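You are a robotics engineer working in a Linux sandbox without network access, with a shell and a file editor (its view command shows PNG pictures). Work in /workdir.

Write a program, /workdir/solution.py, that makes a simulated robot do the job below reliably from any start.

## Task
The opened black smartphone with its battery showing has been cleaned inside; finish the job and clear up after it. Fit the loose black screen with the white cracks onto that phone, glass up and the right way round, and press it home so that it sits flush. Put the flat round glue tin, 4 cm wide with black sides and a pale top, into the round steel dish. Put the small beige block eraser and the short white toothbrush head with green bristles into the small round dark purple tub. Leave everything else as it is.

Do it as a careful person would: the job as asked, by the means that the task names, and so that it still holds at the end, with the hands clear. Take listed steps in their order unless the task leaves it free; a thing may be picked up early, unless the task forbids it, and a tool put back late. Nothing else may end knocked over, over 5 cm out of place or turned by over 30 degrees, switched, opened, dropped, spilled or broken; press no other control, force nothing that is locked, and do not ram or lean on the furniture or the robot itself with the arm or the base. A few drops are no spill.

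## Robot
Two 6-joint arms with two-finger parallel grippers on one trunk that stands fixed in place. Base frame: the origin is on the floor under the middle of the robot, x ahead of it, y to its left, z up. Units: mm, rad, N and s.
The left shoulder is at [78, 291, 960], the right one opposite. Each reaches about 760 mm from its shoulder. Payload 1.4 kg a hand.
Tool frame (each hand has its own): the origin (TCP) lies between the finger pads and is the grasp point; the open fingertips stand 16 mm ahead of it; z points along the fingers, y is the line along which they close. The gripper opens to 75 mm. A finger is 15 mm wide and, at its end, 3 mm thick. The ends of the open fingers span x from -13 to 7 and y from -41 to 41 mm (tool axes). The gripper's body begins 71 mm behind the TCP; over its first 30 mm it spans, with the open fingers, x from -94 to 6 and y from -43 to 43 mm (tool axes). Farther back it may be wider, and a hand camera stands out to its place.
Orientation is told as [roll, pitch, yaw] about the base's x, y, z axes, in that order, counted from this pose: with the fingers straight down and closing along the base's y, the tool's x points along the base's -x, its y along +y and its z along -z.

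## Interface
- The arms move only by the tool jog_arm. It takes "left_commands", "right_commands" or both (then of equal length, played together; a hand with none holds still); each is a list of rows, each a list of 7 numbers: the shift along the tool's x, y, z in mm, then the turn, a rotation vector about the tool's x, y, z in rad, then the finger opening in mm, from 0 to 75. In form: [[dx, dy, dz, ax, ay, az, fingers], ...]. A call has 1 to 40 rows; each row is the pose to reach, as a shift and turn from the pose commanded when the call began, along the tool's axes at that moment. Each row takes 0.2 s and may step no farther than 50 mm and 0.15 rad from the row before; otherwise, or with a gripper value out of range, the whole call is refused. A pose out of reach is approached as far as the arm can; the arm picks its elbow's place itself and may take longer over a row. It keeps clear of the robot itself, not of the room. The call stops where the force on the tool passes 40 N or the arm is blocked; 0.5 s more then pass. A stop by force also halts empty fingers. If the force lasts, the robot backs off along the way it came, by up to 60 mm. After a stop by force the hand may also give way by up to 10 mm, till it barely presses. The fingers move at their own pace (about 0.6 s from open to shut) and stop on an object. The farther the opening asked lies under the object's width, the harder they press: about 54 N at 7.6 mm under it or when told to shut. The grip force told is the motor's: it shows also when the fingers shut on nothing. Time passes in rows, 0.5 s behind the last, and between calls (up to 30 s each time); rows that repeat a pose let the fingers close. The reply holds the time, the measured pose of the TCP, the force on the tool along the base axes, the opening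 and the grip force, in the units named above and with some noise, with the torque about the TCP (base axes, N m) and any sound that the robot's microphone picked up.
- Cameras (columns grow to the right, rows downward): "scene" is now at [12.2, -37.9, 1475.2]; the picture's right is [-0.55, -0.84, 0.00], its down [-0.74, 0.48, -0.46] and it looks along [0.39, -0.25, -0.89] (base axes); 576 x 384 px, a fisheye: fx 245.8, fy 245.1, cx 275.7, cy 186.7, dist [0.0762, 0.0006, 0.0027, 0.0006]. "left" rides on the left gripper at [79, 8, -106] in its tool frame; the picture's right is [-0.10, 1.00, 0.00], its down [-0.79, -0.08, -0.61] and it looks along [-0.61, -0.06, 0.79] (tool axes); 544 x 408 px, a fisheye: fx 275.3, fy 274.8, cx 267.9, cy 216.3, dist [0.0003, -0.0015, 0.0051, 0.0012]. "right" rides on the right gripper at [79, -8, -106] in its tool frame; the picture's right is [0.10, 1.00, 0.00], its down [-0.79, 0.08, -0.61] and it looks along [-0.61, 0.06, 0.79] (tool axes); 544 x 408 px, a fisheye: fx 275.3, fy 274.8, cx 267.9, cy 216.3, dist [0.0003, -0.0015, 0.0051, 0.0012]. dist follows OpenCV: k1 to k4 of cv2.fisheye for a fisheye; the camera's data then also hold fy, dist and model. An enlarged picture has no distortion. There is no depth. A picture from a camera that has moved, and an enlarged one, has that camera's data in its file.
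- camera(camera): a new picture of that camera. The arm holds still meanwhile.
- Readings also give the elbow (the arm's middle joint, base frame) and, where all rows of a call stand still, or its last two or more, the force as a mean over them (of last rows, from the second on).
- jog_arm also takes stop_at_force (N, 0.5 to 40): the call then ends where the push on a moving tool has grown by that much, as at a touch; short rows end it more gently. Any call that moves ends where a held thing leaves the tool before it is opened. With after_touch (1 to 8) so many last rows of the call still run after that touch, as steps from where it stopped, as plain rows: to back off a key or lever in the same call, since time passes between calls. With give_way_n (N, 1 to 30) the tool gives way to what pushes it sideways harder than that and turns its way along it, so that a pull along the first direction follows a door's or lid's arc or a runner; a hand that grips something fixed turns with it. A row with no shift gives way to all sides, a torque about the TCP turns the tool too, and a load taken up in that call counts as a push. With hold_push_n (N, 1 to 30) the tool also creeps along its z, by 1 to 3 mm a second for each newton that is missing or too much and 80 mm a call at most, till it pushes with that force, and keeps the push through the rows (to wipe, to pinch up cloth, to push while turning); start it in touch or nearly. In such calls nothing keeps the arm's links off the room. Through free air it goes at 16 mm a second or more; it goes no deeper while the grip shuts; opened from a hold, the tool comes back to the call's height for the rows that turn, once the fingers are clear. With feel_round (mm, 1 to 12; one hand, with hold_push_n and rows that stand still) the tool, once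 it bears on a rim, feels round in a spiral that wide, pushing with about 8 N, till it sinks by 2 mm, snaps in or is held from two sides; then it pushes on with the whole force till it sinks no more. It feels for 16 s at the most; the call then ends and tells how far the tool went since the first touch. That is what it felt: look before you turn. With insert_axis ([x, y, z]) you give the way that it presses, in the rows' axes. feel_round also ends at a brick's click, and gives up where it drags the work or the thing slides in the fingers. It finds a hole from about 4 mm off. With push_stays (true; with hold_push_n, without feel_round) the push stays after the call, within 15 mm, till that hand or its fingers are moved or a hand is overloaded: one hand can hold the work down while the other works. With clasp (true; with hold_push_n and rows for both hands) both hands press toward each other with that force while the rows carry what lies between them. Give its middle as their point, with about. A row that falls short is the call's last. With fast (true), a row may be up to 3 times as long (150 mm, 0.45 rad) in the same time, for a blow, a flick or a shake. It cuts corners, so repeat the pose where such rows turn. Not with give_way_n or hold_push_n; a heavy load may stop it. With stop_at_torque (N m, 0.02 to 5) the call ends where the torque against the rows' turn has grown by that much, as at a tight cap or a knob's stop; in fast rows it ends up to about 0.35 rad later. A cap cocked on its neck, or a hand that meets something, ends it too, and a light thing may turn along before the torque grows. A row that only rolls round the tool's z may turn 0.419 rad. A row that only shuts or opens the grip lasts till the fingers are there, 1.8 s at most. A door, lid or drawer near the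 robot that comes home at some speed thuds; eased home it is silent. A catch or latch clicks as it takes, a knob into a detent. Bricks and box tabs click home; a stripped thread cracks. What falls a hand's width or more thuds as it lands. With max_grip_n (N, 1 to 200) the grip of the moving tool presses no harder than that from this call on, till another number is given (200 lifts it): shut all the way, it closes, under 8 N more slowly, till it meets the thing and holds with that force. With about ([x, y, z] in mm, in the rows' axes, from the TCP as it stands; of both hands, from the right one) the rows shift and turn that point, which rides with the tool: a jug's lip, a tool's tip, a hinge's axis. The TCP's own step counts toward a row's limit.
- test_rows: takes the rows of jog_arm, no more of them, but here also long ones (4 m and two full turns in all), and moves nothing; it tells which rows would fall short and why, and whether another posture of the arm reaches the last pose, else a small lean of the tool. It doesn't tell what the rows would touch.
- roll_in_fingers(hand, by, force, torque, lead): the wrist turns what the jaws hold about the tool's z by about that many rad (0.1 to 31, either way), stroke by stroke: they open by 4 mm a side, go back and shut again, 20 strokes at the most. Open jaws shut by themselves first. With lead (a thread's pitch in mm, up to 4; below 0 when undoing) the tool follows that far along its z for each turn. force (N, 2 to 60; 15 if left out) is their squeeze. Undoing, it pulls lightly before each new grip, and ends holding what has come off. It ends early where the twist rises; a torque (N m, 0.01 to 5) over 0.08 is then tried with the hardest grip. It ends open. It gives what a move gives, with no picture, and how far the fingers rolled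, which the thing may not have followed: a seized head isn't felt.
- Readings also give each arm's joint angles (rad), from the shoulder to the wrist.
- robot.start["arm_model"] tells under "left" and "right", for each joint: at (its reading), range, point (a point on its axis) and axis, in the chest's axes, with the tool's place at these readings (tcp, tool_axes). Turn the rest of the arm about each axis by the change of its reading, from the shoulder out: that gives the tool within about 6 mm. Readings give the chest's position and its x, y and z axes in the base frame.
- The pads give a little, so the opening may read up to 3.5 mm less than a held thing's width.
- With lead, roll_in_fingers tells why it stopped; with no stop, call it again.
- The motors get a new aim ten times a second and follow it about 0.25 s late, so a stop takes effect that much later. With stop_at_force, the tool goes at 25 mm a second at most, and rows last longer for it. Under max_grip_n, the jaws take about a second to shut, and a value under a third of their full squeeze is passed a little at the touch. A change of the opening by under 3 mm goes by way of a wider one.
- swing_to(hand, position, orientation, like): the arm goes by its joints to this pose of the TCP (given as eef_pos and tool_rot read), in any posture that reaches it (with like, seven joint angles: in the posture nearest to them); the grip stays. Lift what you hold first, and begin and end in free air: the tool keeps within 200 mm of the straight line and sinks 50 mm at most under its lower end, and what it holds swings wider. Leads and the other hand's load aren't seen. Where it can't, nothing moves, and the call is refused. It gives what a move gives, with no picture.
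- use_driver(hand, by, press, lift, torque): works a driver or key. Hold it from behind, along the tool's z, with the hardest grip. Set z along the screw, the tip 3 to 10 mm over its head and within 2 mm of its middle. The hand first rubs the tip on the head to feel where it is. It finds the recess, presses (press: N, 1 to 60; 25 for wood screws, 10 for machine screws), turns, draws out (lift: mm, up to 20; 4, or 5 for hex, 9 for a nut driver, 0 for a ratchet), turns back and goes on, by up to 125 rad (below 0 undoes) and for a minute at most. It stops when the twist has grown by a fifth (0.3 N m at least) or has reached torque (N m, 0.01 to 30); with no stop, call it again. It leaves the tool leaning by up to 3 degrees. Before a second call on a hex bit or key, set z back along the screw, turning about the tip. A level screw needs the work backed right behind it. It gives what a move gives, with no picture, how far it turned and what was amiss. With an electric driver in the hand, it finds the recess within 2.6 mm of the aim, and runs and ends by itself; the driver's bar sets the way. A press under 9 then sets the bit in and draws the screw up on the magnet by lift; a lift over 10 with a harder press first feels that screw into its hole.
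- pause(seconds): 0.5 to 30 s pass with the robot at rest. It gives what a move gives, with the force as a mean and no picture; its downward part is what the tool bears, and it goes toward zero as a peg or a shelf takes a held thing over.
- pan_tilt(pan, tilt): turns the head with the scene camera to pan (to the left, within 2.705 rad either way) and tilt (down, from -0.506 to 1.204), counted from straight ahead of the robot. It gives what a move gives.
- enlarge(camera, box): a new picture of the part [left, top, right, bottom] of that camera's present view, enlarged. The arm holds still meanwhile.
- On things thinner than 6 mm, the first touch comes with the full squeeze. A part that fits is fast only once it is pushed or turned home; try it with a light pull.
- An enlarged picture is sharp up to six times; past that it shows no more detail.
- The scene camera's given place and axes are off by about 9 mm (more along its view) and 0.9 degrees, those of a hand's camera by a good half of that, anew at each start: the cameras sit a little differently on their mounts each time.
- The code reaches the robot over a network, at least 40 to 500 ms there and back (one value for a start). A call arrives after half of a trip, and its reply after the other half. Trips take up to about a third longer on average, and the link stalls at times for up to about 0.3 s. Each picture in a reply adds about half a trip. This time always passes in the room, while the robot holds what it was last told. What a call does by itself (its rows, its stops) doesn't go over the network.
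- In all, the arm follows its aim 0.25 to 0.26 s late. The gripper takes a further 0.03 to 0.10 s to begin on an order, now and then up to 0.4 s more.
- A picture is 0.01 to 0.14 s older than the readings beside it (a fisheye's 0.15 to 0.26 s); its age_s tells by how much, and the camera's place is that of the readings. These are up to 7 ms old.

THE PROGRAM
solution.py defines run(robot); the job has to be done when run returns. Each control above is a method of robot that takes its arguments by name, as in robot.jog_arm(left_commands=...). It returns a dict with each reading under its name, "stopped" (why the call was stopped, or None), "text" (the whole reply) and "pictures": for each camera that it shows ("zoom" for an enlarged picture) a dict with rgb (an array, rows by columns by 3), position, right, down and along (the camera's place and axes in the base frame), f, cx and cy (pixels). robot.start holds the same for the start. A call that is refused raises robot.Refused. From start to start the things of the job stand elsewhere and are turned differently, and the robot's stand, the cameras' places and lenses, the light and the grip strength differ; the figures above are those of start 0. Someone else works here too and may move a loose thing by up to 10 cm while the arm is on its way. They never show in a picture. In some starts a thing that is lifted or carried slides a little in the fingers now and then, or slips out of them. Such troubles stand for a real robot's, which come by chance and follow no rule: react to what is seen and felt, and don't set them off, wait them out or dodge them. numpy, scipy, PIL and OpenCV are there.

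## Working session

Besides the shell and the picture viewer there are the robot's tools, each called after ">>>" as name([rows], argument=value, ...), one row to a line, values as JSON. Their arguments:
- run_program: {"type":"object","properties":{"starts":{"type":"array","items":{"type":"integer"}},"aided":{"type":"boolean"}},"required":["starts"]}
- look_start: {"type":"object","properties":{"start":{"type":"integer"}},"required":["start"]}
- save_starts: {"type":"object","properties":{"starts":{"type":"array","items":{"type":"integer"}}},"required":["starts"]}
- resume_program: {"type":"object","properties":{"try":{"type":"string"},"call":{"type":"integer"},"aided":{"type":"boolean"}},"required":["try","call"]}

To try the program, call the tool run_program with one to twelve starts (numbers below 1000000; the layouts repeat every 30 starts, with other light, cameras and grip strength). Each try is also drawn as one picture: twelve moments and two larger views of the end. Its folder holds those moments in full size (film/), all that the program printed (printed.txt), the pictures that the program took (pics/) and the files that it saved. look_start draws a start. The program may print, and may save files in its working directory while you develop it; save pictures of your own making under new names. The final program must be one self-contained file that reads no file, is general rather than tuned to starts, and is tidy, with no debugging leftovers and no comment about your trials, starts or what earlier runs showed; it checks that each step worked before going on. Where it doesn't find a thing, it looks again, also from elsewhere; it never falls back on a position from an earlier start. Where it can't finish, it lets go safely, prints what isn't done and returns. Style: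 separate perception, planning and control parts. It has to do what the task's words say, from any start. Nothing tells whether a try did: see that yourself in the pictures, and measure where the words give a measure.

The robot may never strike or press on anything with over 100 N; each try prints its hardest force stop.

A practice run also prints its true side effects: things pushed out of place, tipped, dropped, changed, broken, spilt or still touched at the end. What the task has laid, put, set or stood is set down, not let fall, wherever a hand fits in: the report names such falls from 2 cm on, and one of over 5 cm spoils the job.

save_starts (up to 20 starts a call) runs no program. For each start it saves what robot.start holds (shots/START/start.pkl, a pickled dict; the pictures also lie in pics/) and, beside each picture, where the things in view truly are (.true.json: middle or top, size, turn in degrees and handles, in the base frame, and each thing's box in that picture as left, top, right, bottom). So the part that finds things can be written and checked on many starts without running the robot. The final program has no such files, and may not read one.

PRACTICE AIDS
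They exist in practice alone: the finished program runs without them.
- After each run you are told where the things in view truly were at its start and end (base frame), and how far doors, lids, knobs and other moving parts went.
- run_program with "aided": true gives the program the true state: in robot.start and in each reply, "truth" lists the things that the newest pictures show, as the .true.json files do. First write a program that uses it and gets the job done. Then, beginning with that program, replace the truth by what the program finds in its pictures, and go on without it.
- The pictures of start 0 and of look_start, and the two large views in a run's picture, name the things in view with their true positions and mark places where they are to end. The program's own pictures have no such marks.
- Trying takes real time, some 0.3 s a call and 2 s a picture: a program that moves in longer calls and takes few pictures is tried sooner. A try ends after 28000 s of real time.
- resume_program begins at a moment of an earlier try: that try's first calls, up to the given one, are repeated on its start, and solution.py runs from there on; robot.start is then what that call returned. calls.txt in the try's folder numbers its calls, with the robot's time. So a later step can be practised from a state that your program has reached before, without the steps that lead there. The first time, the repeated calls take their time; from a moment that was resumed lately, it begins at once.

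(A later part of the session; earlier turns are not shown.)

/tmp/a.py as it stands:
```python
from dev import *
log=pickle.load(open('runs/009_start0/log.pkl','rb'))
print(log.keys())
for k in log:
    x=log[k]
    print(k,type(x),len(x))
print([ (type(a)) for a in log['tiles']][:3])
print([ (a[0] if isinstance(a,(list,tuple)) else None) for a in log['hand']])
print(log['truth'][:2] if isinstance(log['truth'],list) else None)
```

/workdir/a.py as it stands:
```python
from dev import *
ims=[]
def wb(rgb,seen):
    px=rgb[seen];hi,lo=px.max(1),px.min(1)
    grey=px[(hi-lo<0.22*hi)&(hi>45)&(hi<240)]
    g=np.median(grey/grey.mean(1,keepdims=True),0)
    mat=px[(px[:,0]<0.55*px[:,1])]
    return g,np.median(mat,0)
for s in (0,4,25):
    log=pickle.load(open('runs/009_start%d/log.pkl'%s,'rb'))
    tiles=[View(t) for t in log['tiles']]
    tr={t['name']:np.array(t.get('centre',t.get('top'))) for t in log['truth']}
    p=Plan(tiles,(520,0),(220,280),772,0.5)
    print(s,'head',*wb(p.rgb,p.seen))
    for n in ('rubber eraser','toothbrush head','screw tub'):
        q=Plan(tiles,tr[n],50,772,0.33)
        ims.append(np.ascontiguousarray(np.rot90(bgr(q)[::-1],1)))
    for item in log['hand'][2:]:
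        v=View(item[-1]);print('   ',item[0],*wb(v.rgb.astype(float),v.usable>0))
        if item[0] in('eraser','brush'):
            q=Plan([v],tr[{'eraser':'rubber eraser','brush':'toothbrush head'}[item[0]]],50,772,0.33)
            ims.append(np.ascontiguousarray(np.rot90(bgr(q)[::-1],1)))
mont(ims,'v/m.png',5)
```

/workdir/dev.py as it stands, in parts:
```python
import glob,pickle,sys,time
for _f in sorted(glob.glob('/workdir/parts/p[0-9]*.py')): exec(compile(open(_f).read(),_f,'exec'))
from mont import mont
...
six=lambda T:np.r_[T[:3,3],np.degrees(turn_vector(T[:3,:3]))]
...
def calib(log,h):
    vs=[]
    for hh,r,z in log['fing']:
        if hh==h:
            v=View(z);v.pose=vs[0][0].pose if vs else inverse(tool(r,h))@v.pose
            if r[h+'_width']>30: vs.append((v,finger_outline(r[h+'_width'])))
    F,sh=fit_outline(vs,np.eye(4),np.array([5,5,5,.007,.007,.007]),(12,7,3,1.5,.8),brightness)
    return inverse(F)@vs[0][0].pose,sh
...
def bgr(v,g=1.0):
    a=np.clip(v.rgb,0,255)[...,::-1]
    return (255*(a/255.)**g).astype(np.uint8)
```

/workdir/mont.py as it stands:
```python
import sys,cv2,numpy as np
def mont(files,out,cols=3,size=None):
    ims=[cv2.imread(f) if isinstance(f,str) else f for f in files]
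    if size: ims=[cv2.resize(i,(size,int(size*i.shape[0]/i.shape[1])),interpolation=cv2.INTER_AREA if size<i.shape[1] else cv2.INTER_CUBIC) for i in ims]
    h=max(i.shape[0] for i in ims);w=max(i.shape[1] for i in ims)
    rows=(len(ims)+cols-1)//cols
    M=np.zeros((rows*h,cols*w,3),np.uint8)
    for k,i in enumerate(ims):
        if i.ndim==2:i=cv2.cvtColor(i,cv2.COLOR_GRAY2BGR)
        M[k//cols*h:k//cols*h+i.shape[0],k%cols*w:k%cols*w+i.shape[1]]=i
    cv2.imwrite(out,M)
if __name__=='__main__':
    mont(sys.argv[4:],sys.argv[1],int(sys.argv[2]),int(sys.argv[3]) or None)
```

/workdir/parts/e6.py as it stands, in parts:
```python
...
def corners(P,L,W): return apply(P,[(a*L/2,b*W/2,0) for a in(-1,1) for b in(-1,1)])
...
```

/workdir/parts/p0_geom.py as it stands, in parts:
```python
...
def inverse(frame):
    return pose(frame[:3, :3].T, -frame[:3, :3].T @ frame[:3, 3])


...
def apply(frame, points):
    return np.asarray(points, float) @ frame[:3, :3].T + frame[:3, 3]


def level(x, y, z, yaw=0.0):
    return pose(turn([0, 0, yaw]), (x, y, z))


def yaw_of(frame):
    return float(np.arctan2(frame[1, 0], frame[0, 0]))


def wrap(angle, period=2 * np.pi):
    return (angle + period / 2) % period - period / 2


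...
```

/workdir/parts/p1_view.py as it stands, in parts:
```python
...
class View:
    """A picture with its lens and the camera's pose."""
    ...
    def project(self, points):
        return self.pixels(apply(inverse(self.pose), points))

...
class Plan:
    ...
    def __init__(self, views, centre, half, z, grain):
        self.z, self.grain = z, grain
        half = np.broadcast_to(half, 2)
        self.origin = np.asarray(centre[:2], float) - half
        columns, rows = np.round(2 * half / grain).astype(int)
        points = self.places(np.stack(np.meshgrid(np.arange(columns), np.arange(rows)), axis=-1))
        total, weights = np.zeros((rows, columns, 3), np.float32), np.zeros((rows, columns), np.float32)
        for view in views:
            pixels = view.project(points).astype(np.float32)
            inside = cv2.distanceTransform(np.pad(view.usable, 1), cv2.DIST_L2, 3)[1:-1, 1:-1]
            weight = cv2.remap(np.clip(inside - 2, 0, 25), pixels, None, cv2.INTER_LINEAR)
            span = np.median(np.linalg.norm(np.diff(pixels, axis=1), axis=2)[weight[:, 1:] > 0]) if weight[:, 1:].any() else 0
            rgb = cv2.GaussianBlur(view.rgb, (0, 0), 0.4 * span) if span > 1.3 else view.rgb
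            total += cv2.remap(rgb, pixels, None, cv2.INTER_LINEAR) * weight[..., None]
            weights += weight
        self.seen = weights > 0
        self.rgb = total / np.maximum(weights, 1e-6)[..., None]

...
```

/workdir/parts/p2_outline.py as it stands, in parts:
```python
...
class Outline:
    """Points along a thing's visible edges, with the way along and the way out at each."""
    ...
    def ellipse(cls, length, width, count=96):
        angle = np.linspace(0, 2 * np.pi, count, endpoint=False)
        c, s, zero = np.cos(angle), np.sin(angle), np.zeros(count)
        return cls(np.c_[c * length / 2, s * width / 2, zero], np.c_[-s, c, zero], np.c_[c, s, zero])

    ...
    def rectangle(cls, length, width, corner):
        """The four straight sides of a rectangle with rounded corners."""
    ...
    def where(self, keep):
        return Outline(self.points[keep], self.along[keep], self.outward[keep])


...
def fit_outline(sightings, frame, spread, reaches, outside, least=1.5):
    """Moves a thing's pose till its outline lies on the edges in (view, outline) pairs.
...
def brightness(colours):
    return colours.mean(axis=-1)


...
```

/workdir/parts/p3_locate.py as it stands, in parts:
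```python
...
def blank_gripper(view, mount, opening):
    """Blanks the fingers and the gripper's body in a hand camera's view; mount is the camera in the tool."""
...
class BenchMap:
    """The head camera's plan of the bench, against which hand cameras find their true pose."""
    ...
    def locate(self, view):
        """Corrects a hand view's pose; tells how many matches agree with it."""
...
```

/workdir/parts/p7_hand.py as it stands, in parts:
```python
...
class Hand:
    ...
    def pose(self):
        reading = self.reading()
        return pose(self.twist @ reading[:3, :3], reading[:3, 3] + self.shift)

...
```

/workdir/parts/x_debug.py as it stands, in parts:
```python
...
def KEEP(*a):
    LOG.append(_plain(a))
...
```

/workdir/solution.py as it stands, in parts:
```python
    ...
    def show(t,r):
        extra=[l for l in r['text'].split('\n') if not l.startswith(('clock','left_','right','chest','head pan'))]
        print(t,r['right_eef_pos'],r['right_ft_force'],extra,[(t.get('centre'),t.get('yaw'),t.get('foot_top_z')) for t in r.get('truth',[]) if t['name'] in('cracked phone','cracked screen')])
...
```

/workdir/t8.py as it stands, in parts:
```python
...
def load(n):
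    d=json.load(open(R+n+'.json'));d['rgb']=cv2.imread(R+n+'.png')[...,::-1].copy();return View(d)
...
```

View /workdir/v/m.png

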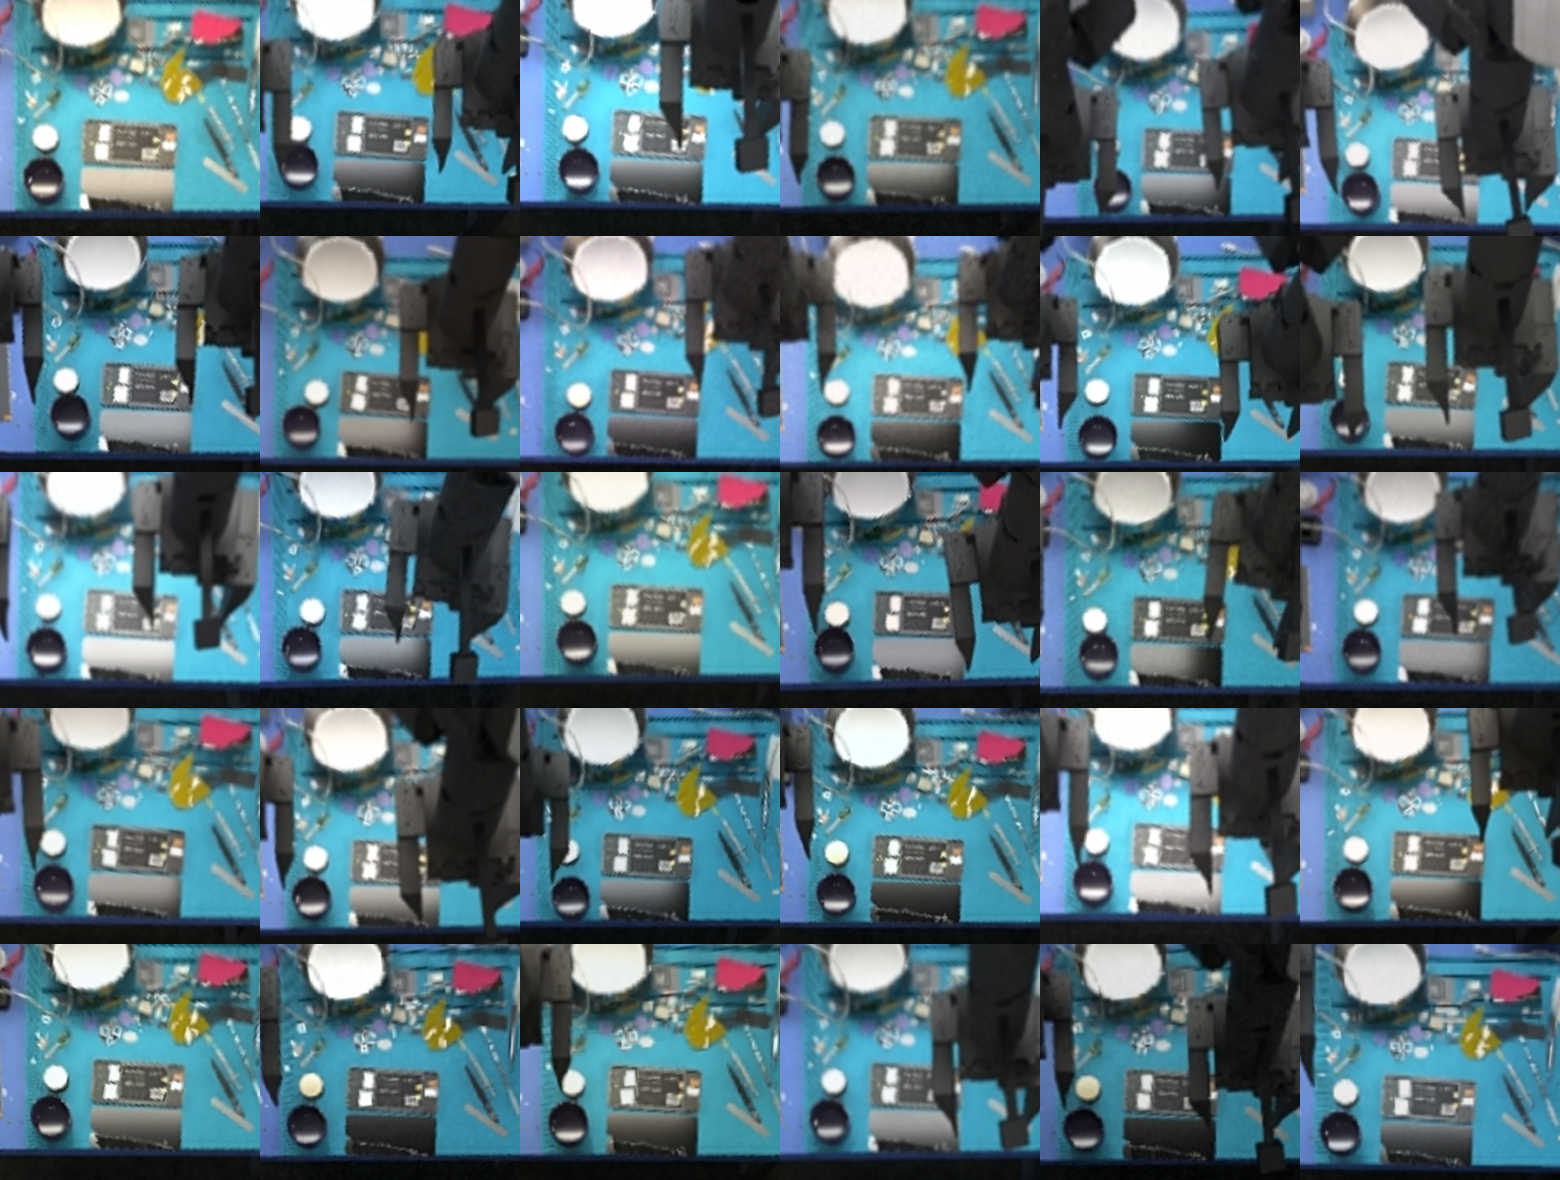

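```bash
cd /workdir && sed -i "s|    p=Plan(tiles,(520,0)|    c=tr['cracked phone'];tr['rubber eraser']=c+[122,-11,7];tr['toothbrush head']=c+[64,138,3];tr['screw tub']=c+[-73,138,0]\n    p=Plan(tiles,(520,0)|" a.py && python3 a.py
```

```text
0 head [1.072 1.015 0.912] [ 81. 181. 195.]
    eraser [1.049 1.015 0.942] [ 67. 157. 172.]
    tub [1.067 1.011 0.921] [ 66. 143. 156.]
    tin [1.016 1.013 0.955] [ 88. 190. 208.]
    brush [1.007 1.023 0.964] [ 61. 141. 156.]
    dish [1.083 1.015 0.899] [ 39.  94. 105.]
4 head [0.978 1.    1.023] [ 65.943 161.    193.05 ]
    eraser [0.984 1.002 1.016] [ 62. 161. 195.]
    tub [0.966 0.995 1.038] [ 62. 148. 178.]
    tin [0.959 1.019 1.023] [ 63. 154. 179.]
    brush [0.985 1.024 0.989] [ 56. 142. 166.]
    dish [0.989 1.019 0.993] [31. 81. 96.]
25 head [1.    1.01  0.993] [ 52. 131. 155.]
    eraser [1.025 1.005 0.978] [ 52. 133. 155.]
    tub [1.02  1.    0.979] [ 50. 114. 134.]
    tin [0.996 1.024 0.977] [ 55. 134. 153.]
    brush [1.003 1.024 0.967] [ 47. 117. 135.]
    dish [1.032 1.023 0.944] [23. 61. 69.]
```

View /workdir/v/m.png

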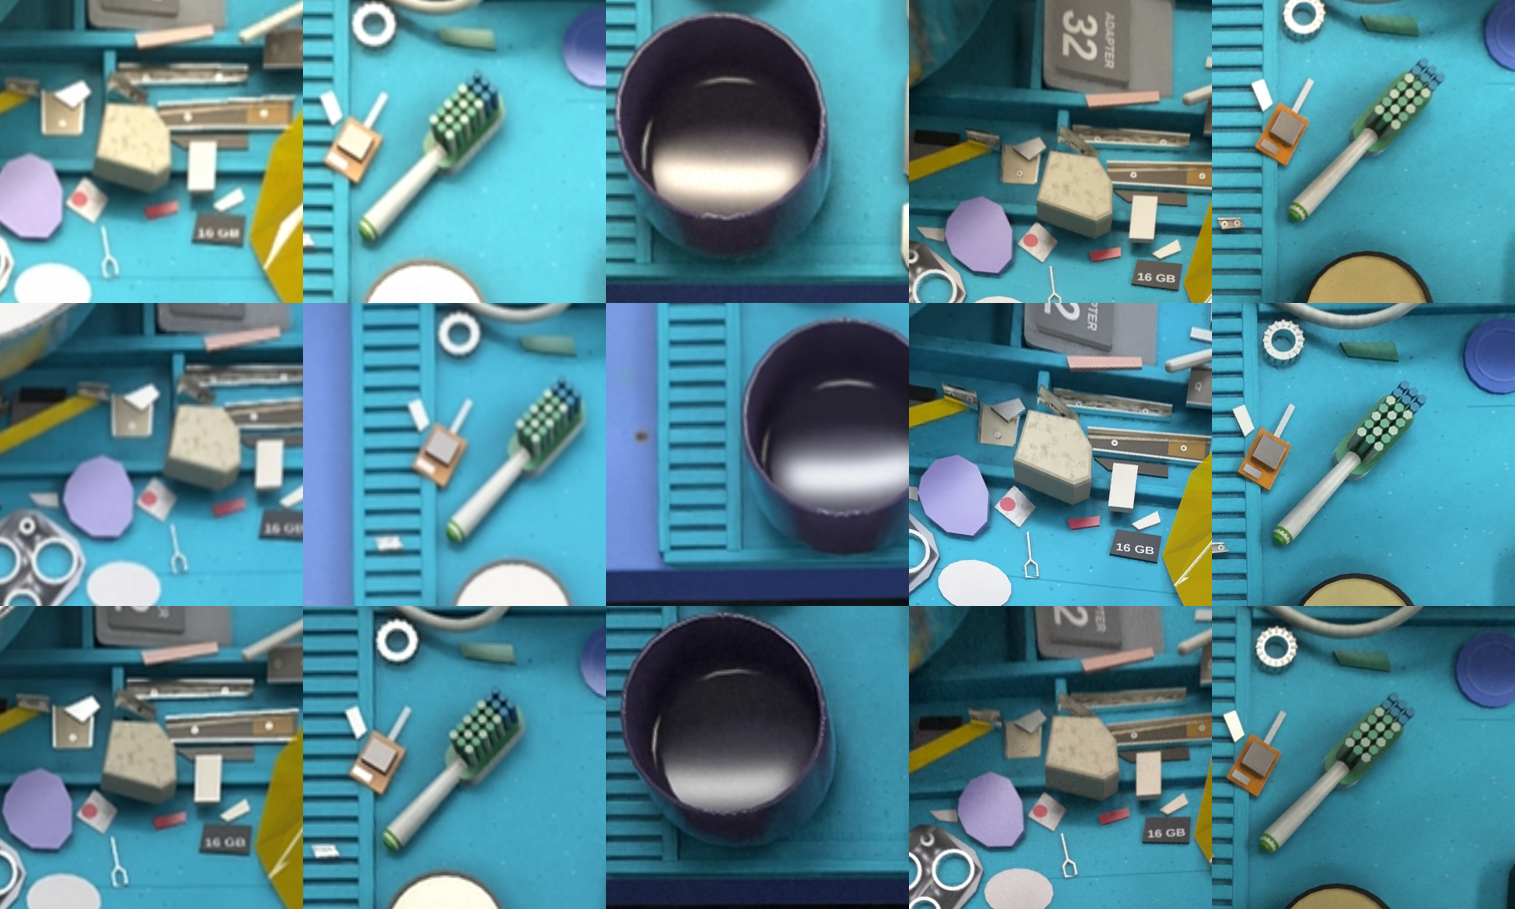

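```bash
cd /workdir && cat > a.py <<'E'
from dev import *
ims=[]
up=lambda a:np.ascontiguousarray(np.rot90(a[::-1],1))
for s in (0,25):
    log=pickle.load(open('runs/009_start%d/log.pkl'%s,'rb'))
    tiles=[View(t) for t in log['tiles']]
    t=Tones(tiles,(520,0),(240,300),771,0.8)
    ims+=[up(bgr(t)),up((255*np.dstack([t.purple,t.green,t.beige])).astype(np.uint8))]
mont(ims,'v/m.png',2)
E
python3 a.py
```

```text
(no output)
```

View /workdir/v/m.png

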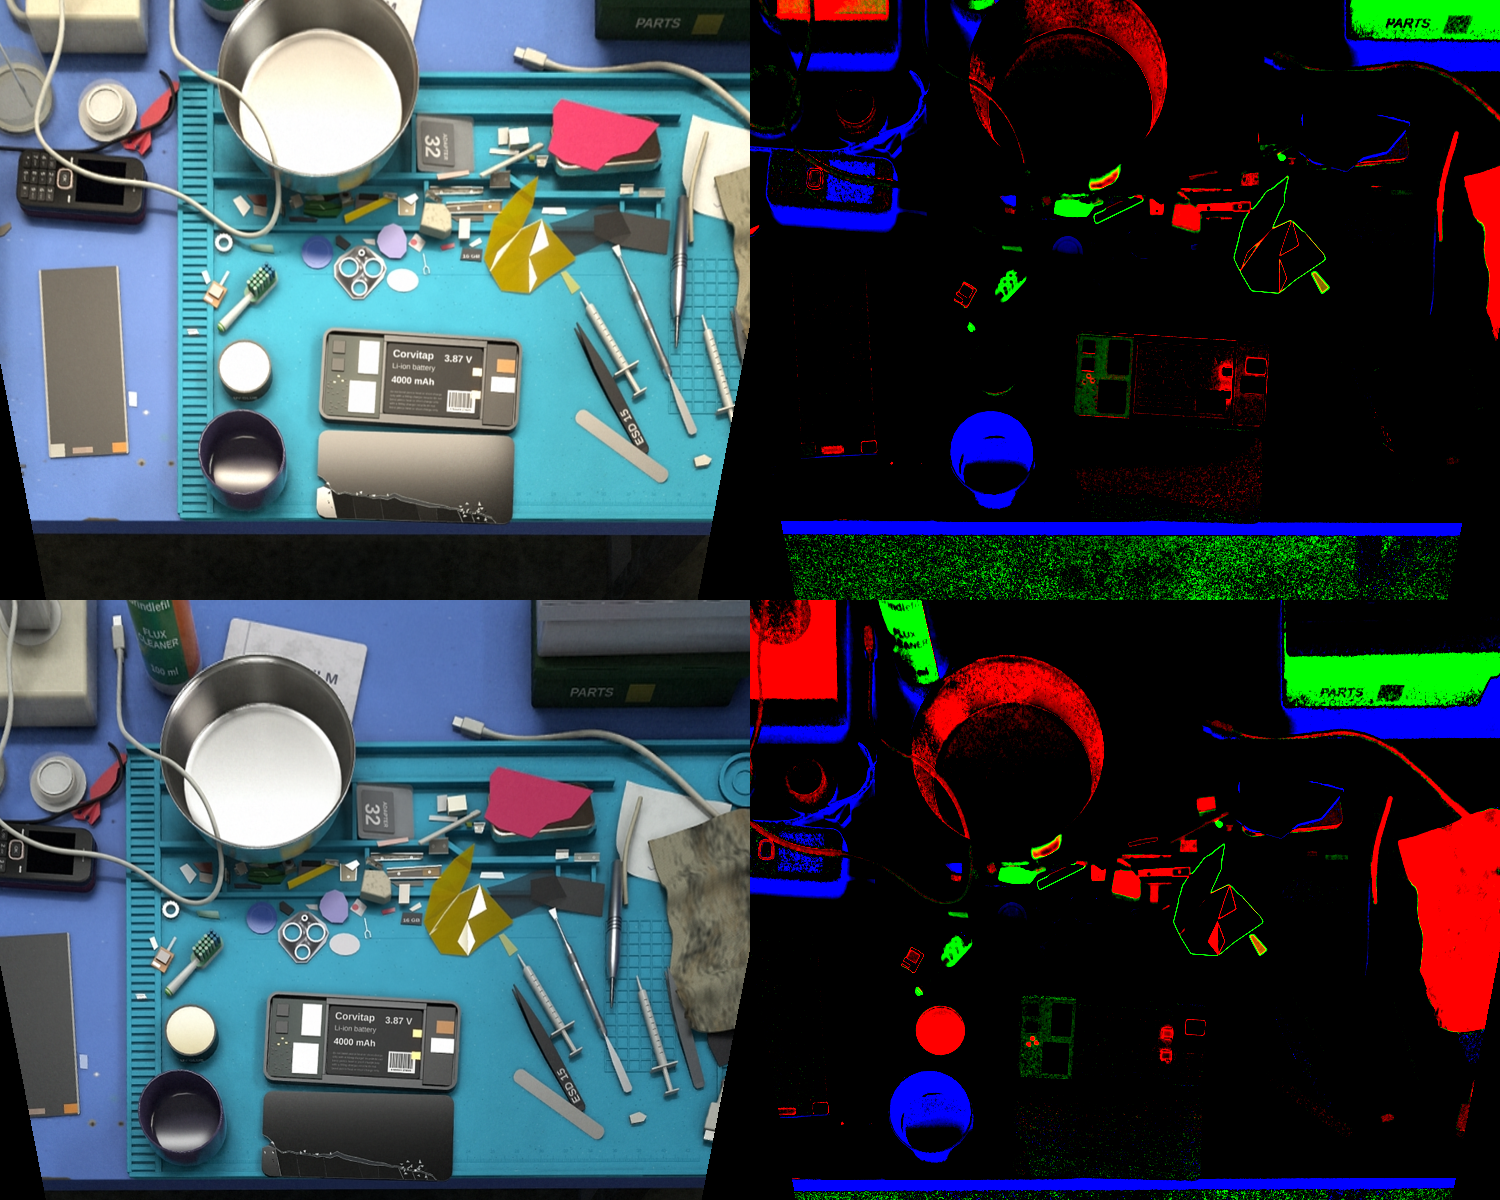

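```bash
cd /workdir && python3 - <<'E'
s=open('parts/p4_find.py').read()
i=s.index('def slab_candidates')
s=s[:i]+'''def corners(frame, size):
    return apply(frame, [(a * size[0] / 2, b * size[1] / 2, 0) for a in (-1, 1) for b in (-1, 1)])


def laid_flat(frame, z):
    return level(*frame[:2, 3], z, yaw_of(frame))


def slab_kind(views, frame):
    """Tells the opened phone from the cracked screen, and turns the pose so that x points to its top end."""
    tones = Tones(views, frame[:3, 3], 90, frame[2, 3], 0.6)
    flipped = frame @ level(0, 0, 0, np.pi)
    left, right = (tones.mean(tones.busy, patch(-62, 62, 6, 30), f) for f in (frame, flipped))
    if min(left, right) > 0.2:
        low, high = (tones.mean(tones.orange, patch(-75, -50, -32, 32), f) for f in (frame, flipped))
        return "phone" if max(low, high) > 0.02 else None, frame if low > high else flipped
    cracked = max(left, right) > max(0.08, 3 * min(left, right))
    return "screen" if cracked else None, frame if left > right else flipped


def far_sides(outline, frame, views):
    """The part of a phone's outline whose side wall is turned away from the cameras."""
    eye = apply(inverse(frame), views[0].pose[:3, 3])
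    return outline.where(outline.outward @ eye < 0.25 * eye[2])


def find_slabs(views, centre, half):
    """The opened phone and the cracked screen, by name, as far as they show."""
    tones = Tones(views, centre, half, PHONE_TOP - 2, 1.5)
    parts = [(1 - tones.bench, border(SCREEN_SIZE, -4, 0)), (1 - tones.bench, border(SCREEN_SIZE, -40, -4)),
             (tones.bench, border(SCREEN_SIZE, 1, 5))]
    found = {}
    for frame, score in tones.search(parts, 92, np.radians(np.arange(0, 180, 3)), 5):
        kind, frame = slab_kind(views, frame)
        if kind is None or kind in found or score < 0.35:
            continue
        outline = far_sides(PHONE_OUTLINE if kind == "phone" else SCREEN_OUTLINE, frame, views)
        frame, share = fit_outline([(view, outline) for view in views], frame,
                                   np.array([5, 5, 10, 0.004, 0.004, 0.05]), (6, 3, 1.5, 1.5), cyanness)
        KEEP('slab', kind, score, share)  #dbg
        if share > 0.55:
            found[kind] = frame
    return found


def find_tin(views, centre, half, z=MAT + TIN_HEIGHT):
    """The middle of the tin's lid: a pale disc in a thin dark ring."""
    tones = Tones(views, centre, half, z, 0.8)
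    brightest = cv2.dilate(cv2.GaussianBlur(tones.value, (0, 0), 0.8), np.ones((9, 9)))
    shade = ramp(1 - tones.value / (brightest + 0.01), 0.15, 0.4)
    lid = ramp(tones.value, 0.5, 0.75) * (1 - tones.bench) * (1 - shade)
    parts = [(lid, ring(0, 13)), (lid, ring(14, 18))] + [(shade, arc(19.5, 21, k)) for k in range(4)]
    return tones.search(parts, 24)[0]


def find_tub(views, centre, half, z=TUB_RIM):
    """The middle of the tub's rim."""
    tones = Tones(views, centre, half, z, 0.8)
    parts = [(tones.purple, ring(29, 32.5)), (1 - tones.purple, ring(33.5, 37)), (1 - tones.bench, ring(0, 29))]
    return tones.search(parts, 40)[0]


def find_dish(views, centre, half, z=DISH_RIM):
    """The middle of the dish's rim."""
    tones = Tones(views, centre, half, z, 1.0)
    steel = 1 - tones.bench
    parts = [(steel, ring(DISH_RADIUS - 7, DISH_RADIUS - 1)), (steel, ring(0, DISH_RADIUS - 7)),
             (1 - steel, ring(DISH_RADIUS + 1, DISH_RADIUS + 6)), (tones.busy, ring(DISH_RADIUS - 2, DISH_RADIUS + 1))]
    return tones.search(parts, DISH_RADIUS + 8)[0]


def find_eraser(views, centre, half, z=MAT + ERASER_HEIGHT / 2):
    """The middle of the eraser: a beige blob that ends on all sides."""
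    tones = Tones(views, centre, half, z, 0.8)
    parts = [(tones.beige, ring(0, 6)), (tones.beige, ring(6, 10.5)), (0.5 + 0.5 * tones.bench, ring(15, 22))]
    frame, score = tones.search(parts + [(1 - tones.beige, arc(17, 21, k)) for k in range(4)], 24)[0]
    solid = cv2.morphologyEx(tones.beige, cv2.MORPH_OPEN, cv2.getStructuringElement(cv2.MORPH_ELLIPSE, (11, 11)))
    places = tones.places(np.stack(np.meshgrid(*map(np.arange, solid.shape[::-1])), axis=-1))
    for _ in range(3):
        weight = solid * (np.linalg.norm(places - frame[:3, 3], axis=-1) < 19) + 1e-9
        frame = pose(None, np.tensordot(weight, places, 2) / weight.sum())
    return frame, score


def find_brush(views, centre, half, z=MAT + BRUSH_NECK / 2):
    """The middle of the brush; the pose's x runs from the neck's end to the bristles."""
    yaws = np.radians(np.arange(0, 360, 10))
    for grain in (1.2, 0.5):
        tones = Tones(views, centre, half, z, grain)
        beside = lambda x, y: patch(-27, -2, 4.5, 8)(x, np.abs(y))
        parts = [(tones.pale, patch(-27, 3, -2.8, 2.8)), (1 - tones.pale, beside),
                 (tones.green, patch(9, 28, -6.5, 6.5)), (1 - tones.pale, patch(-35, -30, -3, 3))]
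        frame, score = tones.search(parts, 38, yaws)[0]
        centre, half, yaws = frame[:3, 3], 45, yaw_of(frame) + np.radians(np.arange(-8, 9, 2))
    return frame, score


FINDERS = {"tin": (find_tin, 0.3), "eraser": (find_eraser, 0.3), "brush": (find_brush, 0.35),
           "tub": (find_tub, 0.25), "dish": (find_dish, 0.17)}


def find(name, views, centre, half, **height):
    """The pose of a thing within half of centre, or None."""
    finder, least = FINDERS[name]
    frame, score = finder(views, centre, half, **height)
    KEEP('find', name, frame, score)  #dbg
    return frame if score > least else None


def crossing(eye, place, other_eye, other_place):
    """The point on the ray from eye through place that is nearest to another such ray, and the gap there."""
    rays = np.array([place - eye, other_eye - other_place]).T
    lengths = np.linalg.lstsq(rays, other_eye - eye, rcond=None)[0]
    return eye + lengths[0] * rays[:, 0], float(np.linalg.norm(rays @ lengths - (other_eye - eye)))


class Survey:
    """What a set of overview pictures shows of the bench."""

    CENTRE, HALF = (510, 0), (250, 330)

    def __init__(self, views):
        self.views = views
        self.things = find_slabs(views, self.CENTRE, self.HALF)
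        self._rescale()
        for name in FINDERS:
            frame = find(name, views, self.CENTRE, self.HALF)
            if frame is not None:
                self.things[name] = frame
        self.map = BenchMap(views, self.CENTRE, self.HALF)
        self.tones = Tones(views, self.CENTRE, self.HALF, CLUTTER, 1.0)

    def _rescale(self):
        """Sets the camera's height by the known size of the phone."""
        slab, top = (self.things.get("phone"), PHONE_TOP) if "phone" in self.things else (self.things.get("screen"), None)
        if slab is not None and top is not None:
            change = laid_flat(slab, top) @ inverse(slab)
            for view in self.views:
                view.pose = change @ view.pose
            self.things = {name: change @ frame for name, frame in self.things.items()}
'''
s=s.replace('''def patch(back''','''def arc(inner, outer, quarter):
    return lambda x, y: ring(inner, outer)(x, y) & (np.abs(wrap(np.arctan2(y, x) - quarter * np.pi / 2)) <= np.pi / 4)


def patch(back''')
open('parts/p4_find.py','w').write(s)
s=open('dev.py').read()
s=s.replace("for _f in sorted","KEPT=[]\ndef KEEP(*a): KEPT.append(a)\nfor _f in sorted")
open('dev.py','w').write(s)
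E
cat > a.py <<'E'
from dev import *
for s in (0,4,25):
    log=pickle.load(open('runs/009_start%d/log.pkl'%s,'rb'))
    tiles=[View(t) for t in log['tiles']]
    print(s,[(t['name'][-5:],t.get('centre',t.get('top'))) for t in log['truth'] if t['name'] in('cracked phone','UV glue tin','screw tub')])
    KEPT.clear();t0=time.time();S=Survey(tiles);print('t',time.time()-t0,[(k[1],np.round(k[2:],2)) if k[0]=='slab' else (k[1],round(k[3],2)) for k in KEPT],tiles[0].pose[:3,3])
    for n,F in S.things.items(): print('   ',n,six(F)-np.r_[S.things['phone'][:2,3],0,0,0,0])
    for item in log['hand'][2:]:
        v=View(item[-2]) if 'rgb' in item[-2] else View(item[-2]['pictures'][item[1]])
        mount=calib(log,item[1])[0];blank_gripper(v,mount,75)
        n=S.map.locate(v);F=S.things[item[0]]
        KEPT.clear();G=find(item[0],[v],F[:3,3],100)
        X,gap=crossing(tiles[0].pose[:3,3],F[:3,3],v.pose[:3,3],KEPT[0][2][:3,3])
        print('   hand',item[0],n,round(KEPT[0][3],2),six(KEPT[0][2])-six(F),'dz %.1f gap %.1f'%(X[2]-F[2,3],gap))
E
python3 a.py
```

```text
0 [('phone', [459.0, -44.0, 766.0]), ('e tin', [465.0, 95.0, 768.0]), ('w tub', [386.0, 94.0, 781.0])]
t 5.600863695144653 [('screen', array([0.82, 0.96])), ('phone', array([0.57, 1.  ])), ('tin', 0.66), ('eraser', 0.5), ('brush', 0.72), ('tub', 0.62), ('dish', 0.46)] [  30.751    1.087 1471.759]
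    screen [-75.935   3.883 766.371  -0.039   0.06   88.23 ]
    phone [  0.     0.   770.    -0.     0.    86.46]
    tin [  6.509 138.481 774.      0.      0.      0.   ]
    eraser [129.529 -13.034 767.5     0.      0.      0.   ]
    brush [ 62.309 140.181 766.5     0.      0.    -42.   ]
    tub [-75.091 136.881 798.      0.      0.      0.   ]
    dish [197.909  78.481 812.      0.      0.      0.   ]
   hand eraser 137 0.44 [ 63.149 -63.222   0.      0.      0.      0.   ] dz 148.7 gap 30.5
   hand tub 87 0.64 [-0.8 -1.6  0.   0.   0.   0. ] dz -5.6 gap 0.1
   hand tin 152 0.83 [0. 0. 0. 0. 0. 0.] dz -0.0 gap 0.0
   hand brush 148 0.84 [ 2.  -0.9  0.   0.   0.   0. ] dz -0.2 gap 1.9
   hand dish 97 0.41 [0. 1. 0. 0. 0. 0.] dz -1.0 gap 0.6
4 [('phone', [459.0, -94.0, 766.0]), ('e tin', [465.0, 45.0, 768.0]), ('w tub', [383.0, 35.0, 780.0])]
t 6.0637876987457275 [('phone', array([0.87, 1.  ])), ('screen', array([0.7 , 0.98])), ('tin', 0.91), ('eraser', 0.34), ('brush', 0.94), ('tub', 0.6), ('dish', 0.46)] [  30.84    -3.194 1493.084]
    phone [  0.      0.    770.      0.     -0.     87.289]
    screen [-76.13    3.291 767.072   0.193  -0.152  89.009]
    tin [  4.54  138.309 774.      0.      0.      0.   ]
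    eraser [129.41  -13.002 767.5     0.      0.      0.   ]
    brush [ 60.04  139.509 766.5     0.      0.    -42.   ]
    tub [-81.06  127.909 798.      0.      0.      0.   ]
    dish [195.74   80.109 812.      0.      0.      0.   ]
   hand eraser 135 0.32 [1.785 3.786 0.    0.    0.    0.   ] dz 10.1 gap 0.0
   hand tub 116 0.67 [-0.8 -3.2  0.   0.   0.   0. ] dz -7.1 gap 0.2
   hand tin 138 0.96 [-0.8  0.   0.   0.   0.   0. ] dz -1.9 gap 0.1
   hand brush 163 0.81 [ 2.  -0.4  0.   0.   0.   0. ] dz -1.1 gap 1.7
   hand dish 84 0.45 [1. 1. 0. 0. 0. 0.] dz -0.6 gap 1.3
25 [('phone', [409.0, 6.0, 766.0]), ('e tin', [415.0, 145.0, 768.0]), ('w tub', [340.0, 149.0, 780.0])]
t 5.951953887939453 [('phone', array([0.92, 1.  ])), ('screen', array([0.7 , 0.96])), ('tin', 0.98), ('eraser', 0.37), ('brush', 0.87), ('tub', 0.64), ('dish', 0.48)] [  30.638   -0.341 1491.863]
    phone [  0.     0.   770.    -0.     0.    86.82]
    screen [-76.213   3.541 766.586   0.021  -0.023  88.543]
    tin [  6.161 138.418 774.      0.      0.      0.   ]
    eraser [128.687 -11.712 767.5     0.      0.      0.   ]
    brush [ 61.261 140.018 766.5     0.      0.    -42.   ]
    tub [-73.039 140.818 798.      0.      0.      0.   ]
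    dish [196.961  79.018 812.      0.      0.      0.   ]
   hand eraser 139 0.34 [ 3.359  0.795 -0.     0.     0.     0.   ] dz 9.8 gap 0.0
   hand tub 83 0.59 [-1.6 -2.4  0.   0.   0.   0. ] dz -5.9 gap 0.8
   hand tin 147 0.97 [-0.8  0.8  0.   0.   0.   0. ] dz -2.6 gap 0.4
   hand brush 153 0.81 [1.5 0.1 0.  0.  0.  0. ] dz -1.1 gap 1.3
   hand dish 79 0.49 [0. 1. 0. 0. 0. 0.] dz -1.0 gap 0.6
```

```bash
cd /workdir && python3 - <<'E'
s=open('parts/p4_find.py').read()
a=s.index('def find_tub');b=s.index('def find_dish')
s=s[:a]+'''def find_tub(views, centre, half, z=TUB_RIM):
    """The middle of the tub's rim."""
    tones = Tones(views, centre, half, z, 1.0)
    parts = [(tones.purple, ring(29, 32.5)), (1 - tones.purple, ring(33.5, 37)), (1 - tones.bench, ring(0, 29))]
    frame, score = tones.search(parts, 40)[0]
    rim = far_sides(Outline.ellipse(2 * TUB_RADIUS, 2 * TUB_RADIUS), frame, views)
    return fit_outline([(view, rim) for view in views], frame, SLIDING, (7, 3, 1.5), cyanness)[0], score


'''+s[b:]
a=s.index('def find_eraser');b=s.index('def find_brush')
s=s[:a]+'''def find_eraser(views, centre, half, z=MAT + ERASER_HEIGHT):
    """The middle of the eraser's top: a beige blob that ends on all sides."""
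    tones = Tones(views, centre, half, z, 0.8)
    disc = cv2.getStructuringElement(cv2.MORPH_ELLIPSE, (13, 13))
    solid = cv2.morphologyEx(cv2.GaussianBlur(tones.beige, (0, 0), 0.8), cv2.MORPH_OPEN, disc)
    parts = [(solid, ring(0, 6)), (solid, ring(6, 10)), (0.5 + 0.5 * tones.bench, ring(15, 22))]
    frame, score = tones.search(parts + [(1 - solid, arc(17, 21, k)) for k in range(4)], 24)[0]
    lit = ramp(tones.value / (tones.mean(tones.value, ring(0, 5), frame) + 0.01), 0.65, 0.8)
    top = cv2.morphologyEx(np.minimum(solid, cv2.GaussianBlur(lit, (0, 0), 1.0)), cv2.MORPH_OPEN, disc)
    for _ in range(3):
        weight = (ramp(top, 0.2, 0.5) + 1e-6) * (np.linalg.norm(tones.points - frame[:3, 3], axis=-1) < 17)
        frame = pose(None, np.tensordot(weight, tones.points, 2) / weight.sum())
    KEEP('etop', np.dstack([tones.rgb, 255 * top]) if np.max(half) < 100 else None)  #dbg
    return frame, score


'''+s[b:]
s=s.replace('''        cells = np.stack(np.meshgrid(*map(np.arange, self.seen.shape[::-1])), axis=-1)
        local = apply(inverse(frame), self.places(cells))''','''        local = apply(inverse(frame), self.points)''')
s=s.replace('''SCREEN_OUTLINE = Outline.rectangle(*SCREEN_SIZE, 11)
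''','''SCREEN_OUTLINE = Outline.rectangle(*SCREEN_SIZE, 11)
SLIDING = np.array([8, 8, 1e-3, 1e-5, 1e-5, 1e-5])
''')
s=s.replace('''    return tones.search(parts, 24)[0]

''','''    frame, score = tones.search(parts, 24)[0]
    lid = [(view, Outline.ellipse(TIN_LID, TIN_LID, 64)) for view in views]
    return fit_outline(lid, frame, SLIDING, (1.5,), lambda colours: -brightness(colours))[0], score

''')
open('parts/p4_find.py','w').write(s)
s=open('parts/p1_view.py').read()
s=s.replace("        points = self.places(np.stack","        self.points = self.places(np.stack").replace("pixels = view.project(points).astype","pixels = view.project(self.points).astype")
open('parts/p1_view.py','w').write(s)
E
cat > a.py <<'E'
from dev import *
ims=[]
for s in (0,4,25):
    log=pickle.load(open('runs/009_start%d/log.pkl'%s,'rb'))
    tiles=[View(t) for t in log['tiles']]
    KEPT.clear();t0=time.time();S=Survey(tiles);print('t',time.time()-t0,[(k[1],np.round(k[2:],2)) if k[0]=='slab' else (k[1],round(k[3],2)) for k in KEPT if k[0]!='etop'],tiles[0].pose[:3,3])
    for n in ('tub','eraser','tin'): print('   ',n,six(S.things[n])-np.r_[S.things['phone'][:2,3],0,0,0,0])
    find('eraser',tiles,S.things['eraser'][:3,3],40);ims.append([k for k in KEPT if k[0]=='etop'][-1][1])
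    for item in log['hand'][2:5]:
        v=View(item[-2]) if 'rgb' in item[-2] else View(item[-2]['pictures'][item[1]])
        mount=calib(log,item[1])[0];blank_gripper(v,mount,75)
        n=S.map.locate(v);F=S.things[item[0]]
        KEPT.clear();G=find(item[0],[v],F[:3,3],40 if item[0]=='eraser' else 70)
        if item[0]=='eraser': ims.append(KEPT[0][1])
        X,gap=crossing(tiles[0].pose[:3,3],F[:3,3],v.pose[:3,3],KEPT[-1][2][:3,3])
        print('   hand',item[0],n,round(KEPT[-1][3],2),six(KEPT[-1][2])-six(F),'dz %.1f gap %.1f'%(X[2]-F[2,3],gap))
out=[]
for a in ims:
    im=cv2.resize(a[...,2::-1].clip(0,255).astype(np.uint8),None,fx=2.5,fy=2.5);m=cv2.resize(a[...,3],None,fx=2.5,fy=2.5)>90
    cv2.drawContours(im,cv2.findContours(m.astype(np.uint8),0,1)[0],-1,(0,0,255),1);out.append(im)
mont(out,'v/m.png',6)
E
python3 a.py
```

```text
t 6.1867570877075195 [('screen', array([0.82, 0.96])), ('phone', array([0.57, 1.  ])), ('tin', 0.66), ('eraser', 0.69), ('brush', 0.72), ('tub', 0.62), ('dish', 0.46)] [  30.751    1.087 1471.759]
    tub [-72.86  137.325 798.      0.      0.     -0.   ]
    eraser [125.911 -12.817 772.      0.      0.      0.   ]
    tin [  6.302 138.788 774.      0.     -0.      0.   ]
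   hand eraser 137 0.56 [0.581 0.73  0.    0.    0.    0.   ] dz 3.4 gap 0.2
   hand tub 87 0.64 [-1.559 -0.748 -0.    -0.    -0.    -0.   ] dz -3.1 gap 1.1
   hand tin 152 0.73 [-0.156 -0.147  0.    -0.     0.     0.   ] dz -0.0 gap 0.2
t 5.730175018310547 [('phone', array([0.87, 1.  ])), ('screen', array([0.7 , 0.98])), ('tin', 0.91), ('eraser', 0.75), ('brush', 0.94), ('tub', 0.6), ('dish', 0.46)] [  30.84    -3.194 1493.084]
    tub [-78.65  128.155 798.     -0.      0.      0.   ]
    eraser [126.177 -11.996 772.      0.      0.      0.   ]
    tin [  4.642 138.276 774.      0.     -0.     -0.   ]
   hand eraser 135 0.65 [0.469 0.779 0.    0.    0.    0.   ] dz 2.2 gap 0.1
   hand tub 116 0.67 [-2.02  -2.438 -0.     0.    -0.    -0.   ] dz -5.2 gap 1.4
   hand tin 138 0.94 [-0.728 -0.022 -0.    -0.     0.    -0.   ] dz -1.7 gap 0.1
t 5.900493383407593 [('phone', array([0.92, 1.  ])), ('screen', array([0.7 , 0.96])), ('tin', 0.98), ('eraser', 0.73), ('brush', 0.87), ('tub', 0.64), ('dish', 0.48)] [  30.638   -0.341 1491.863]
    tub [-70.296 141.783 798.      0.      0.     -0.   ]
    eraser [126.036 -11.82  772.      0.      0.      0.   ]
    tin [  5.986 138.506 774.      0.     -0.      0.   ]
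   hand eraser 139 0.64 [1.026 0.138 0.    0.    0.    0.   ] dz 2.9 gap 0.1
   hand tub 83 0.59 [-2.999 -0.963 -0.    -0.    -0.    -0.   ] dz -5.5 gap 1.2
   hand tin 147 0.97 [-1.071  0.405  0.    -0.     0.    -0.   ] dz -2.5 gap 0.1
```

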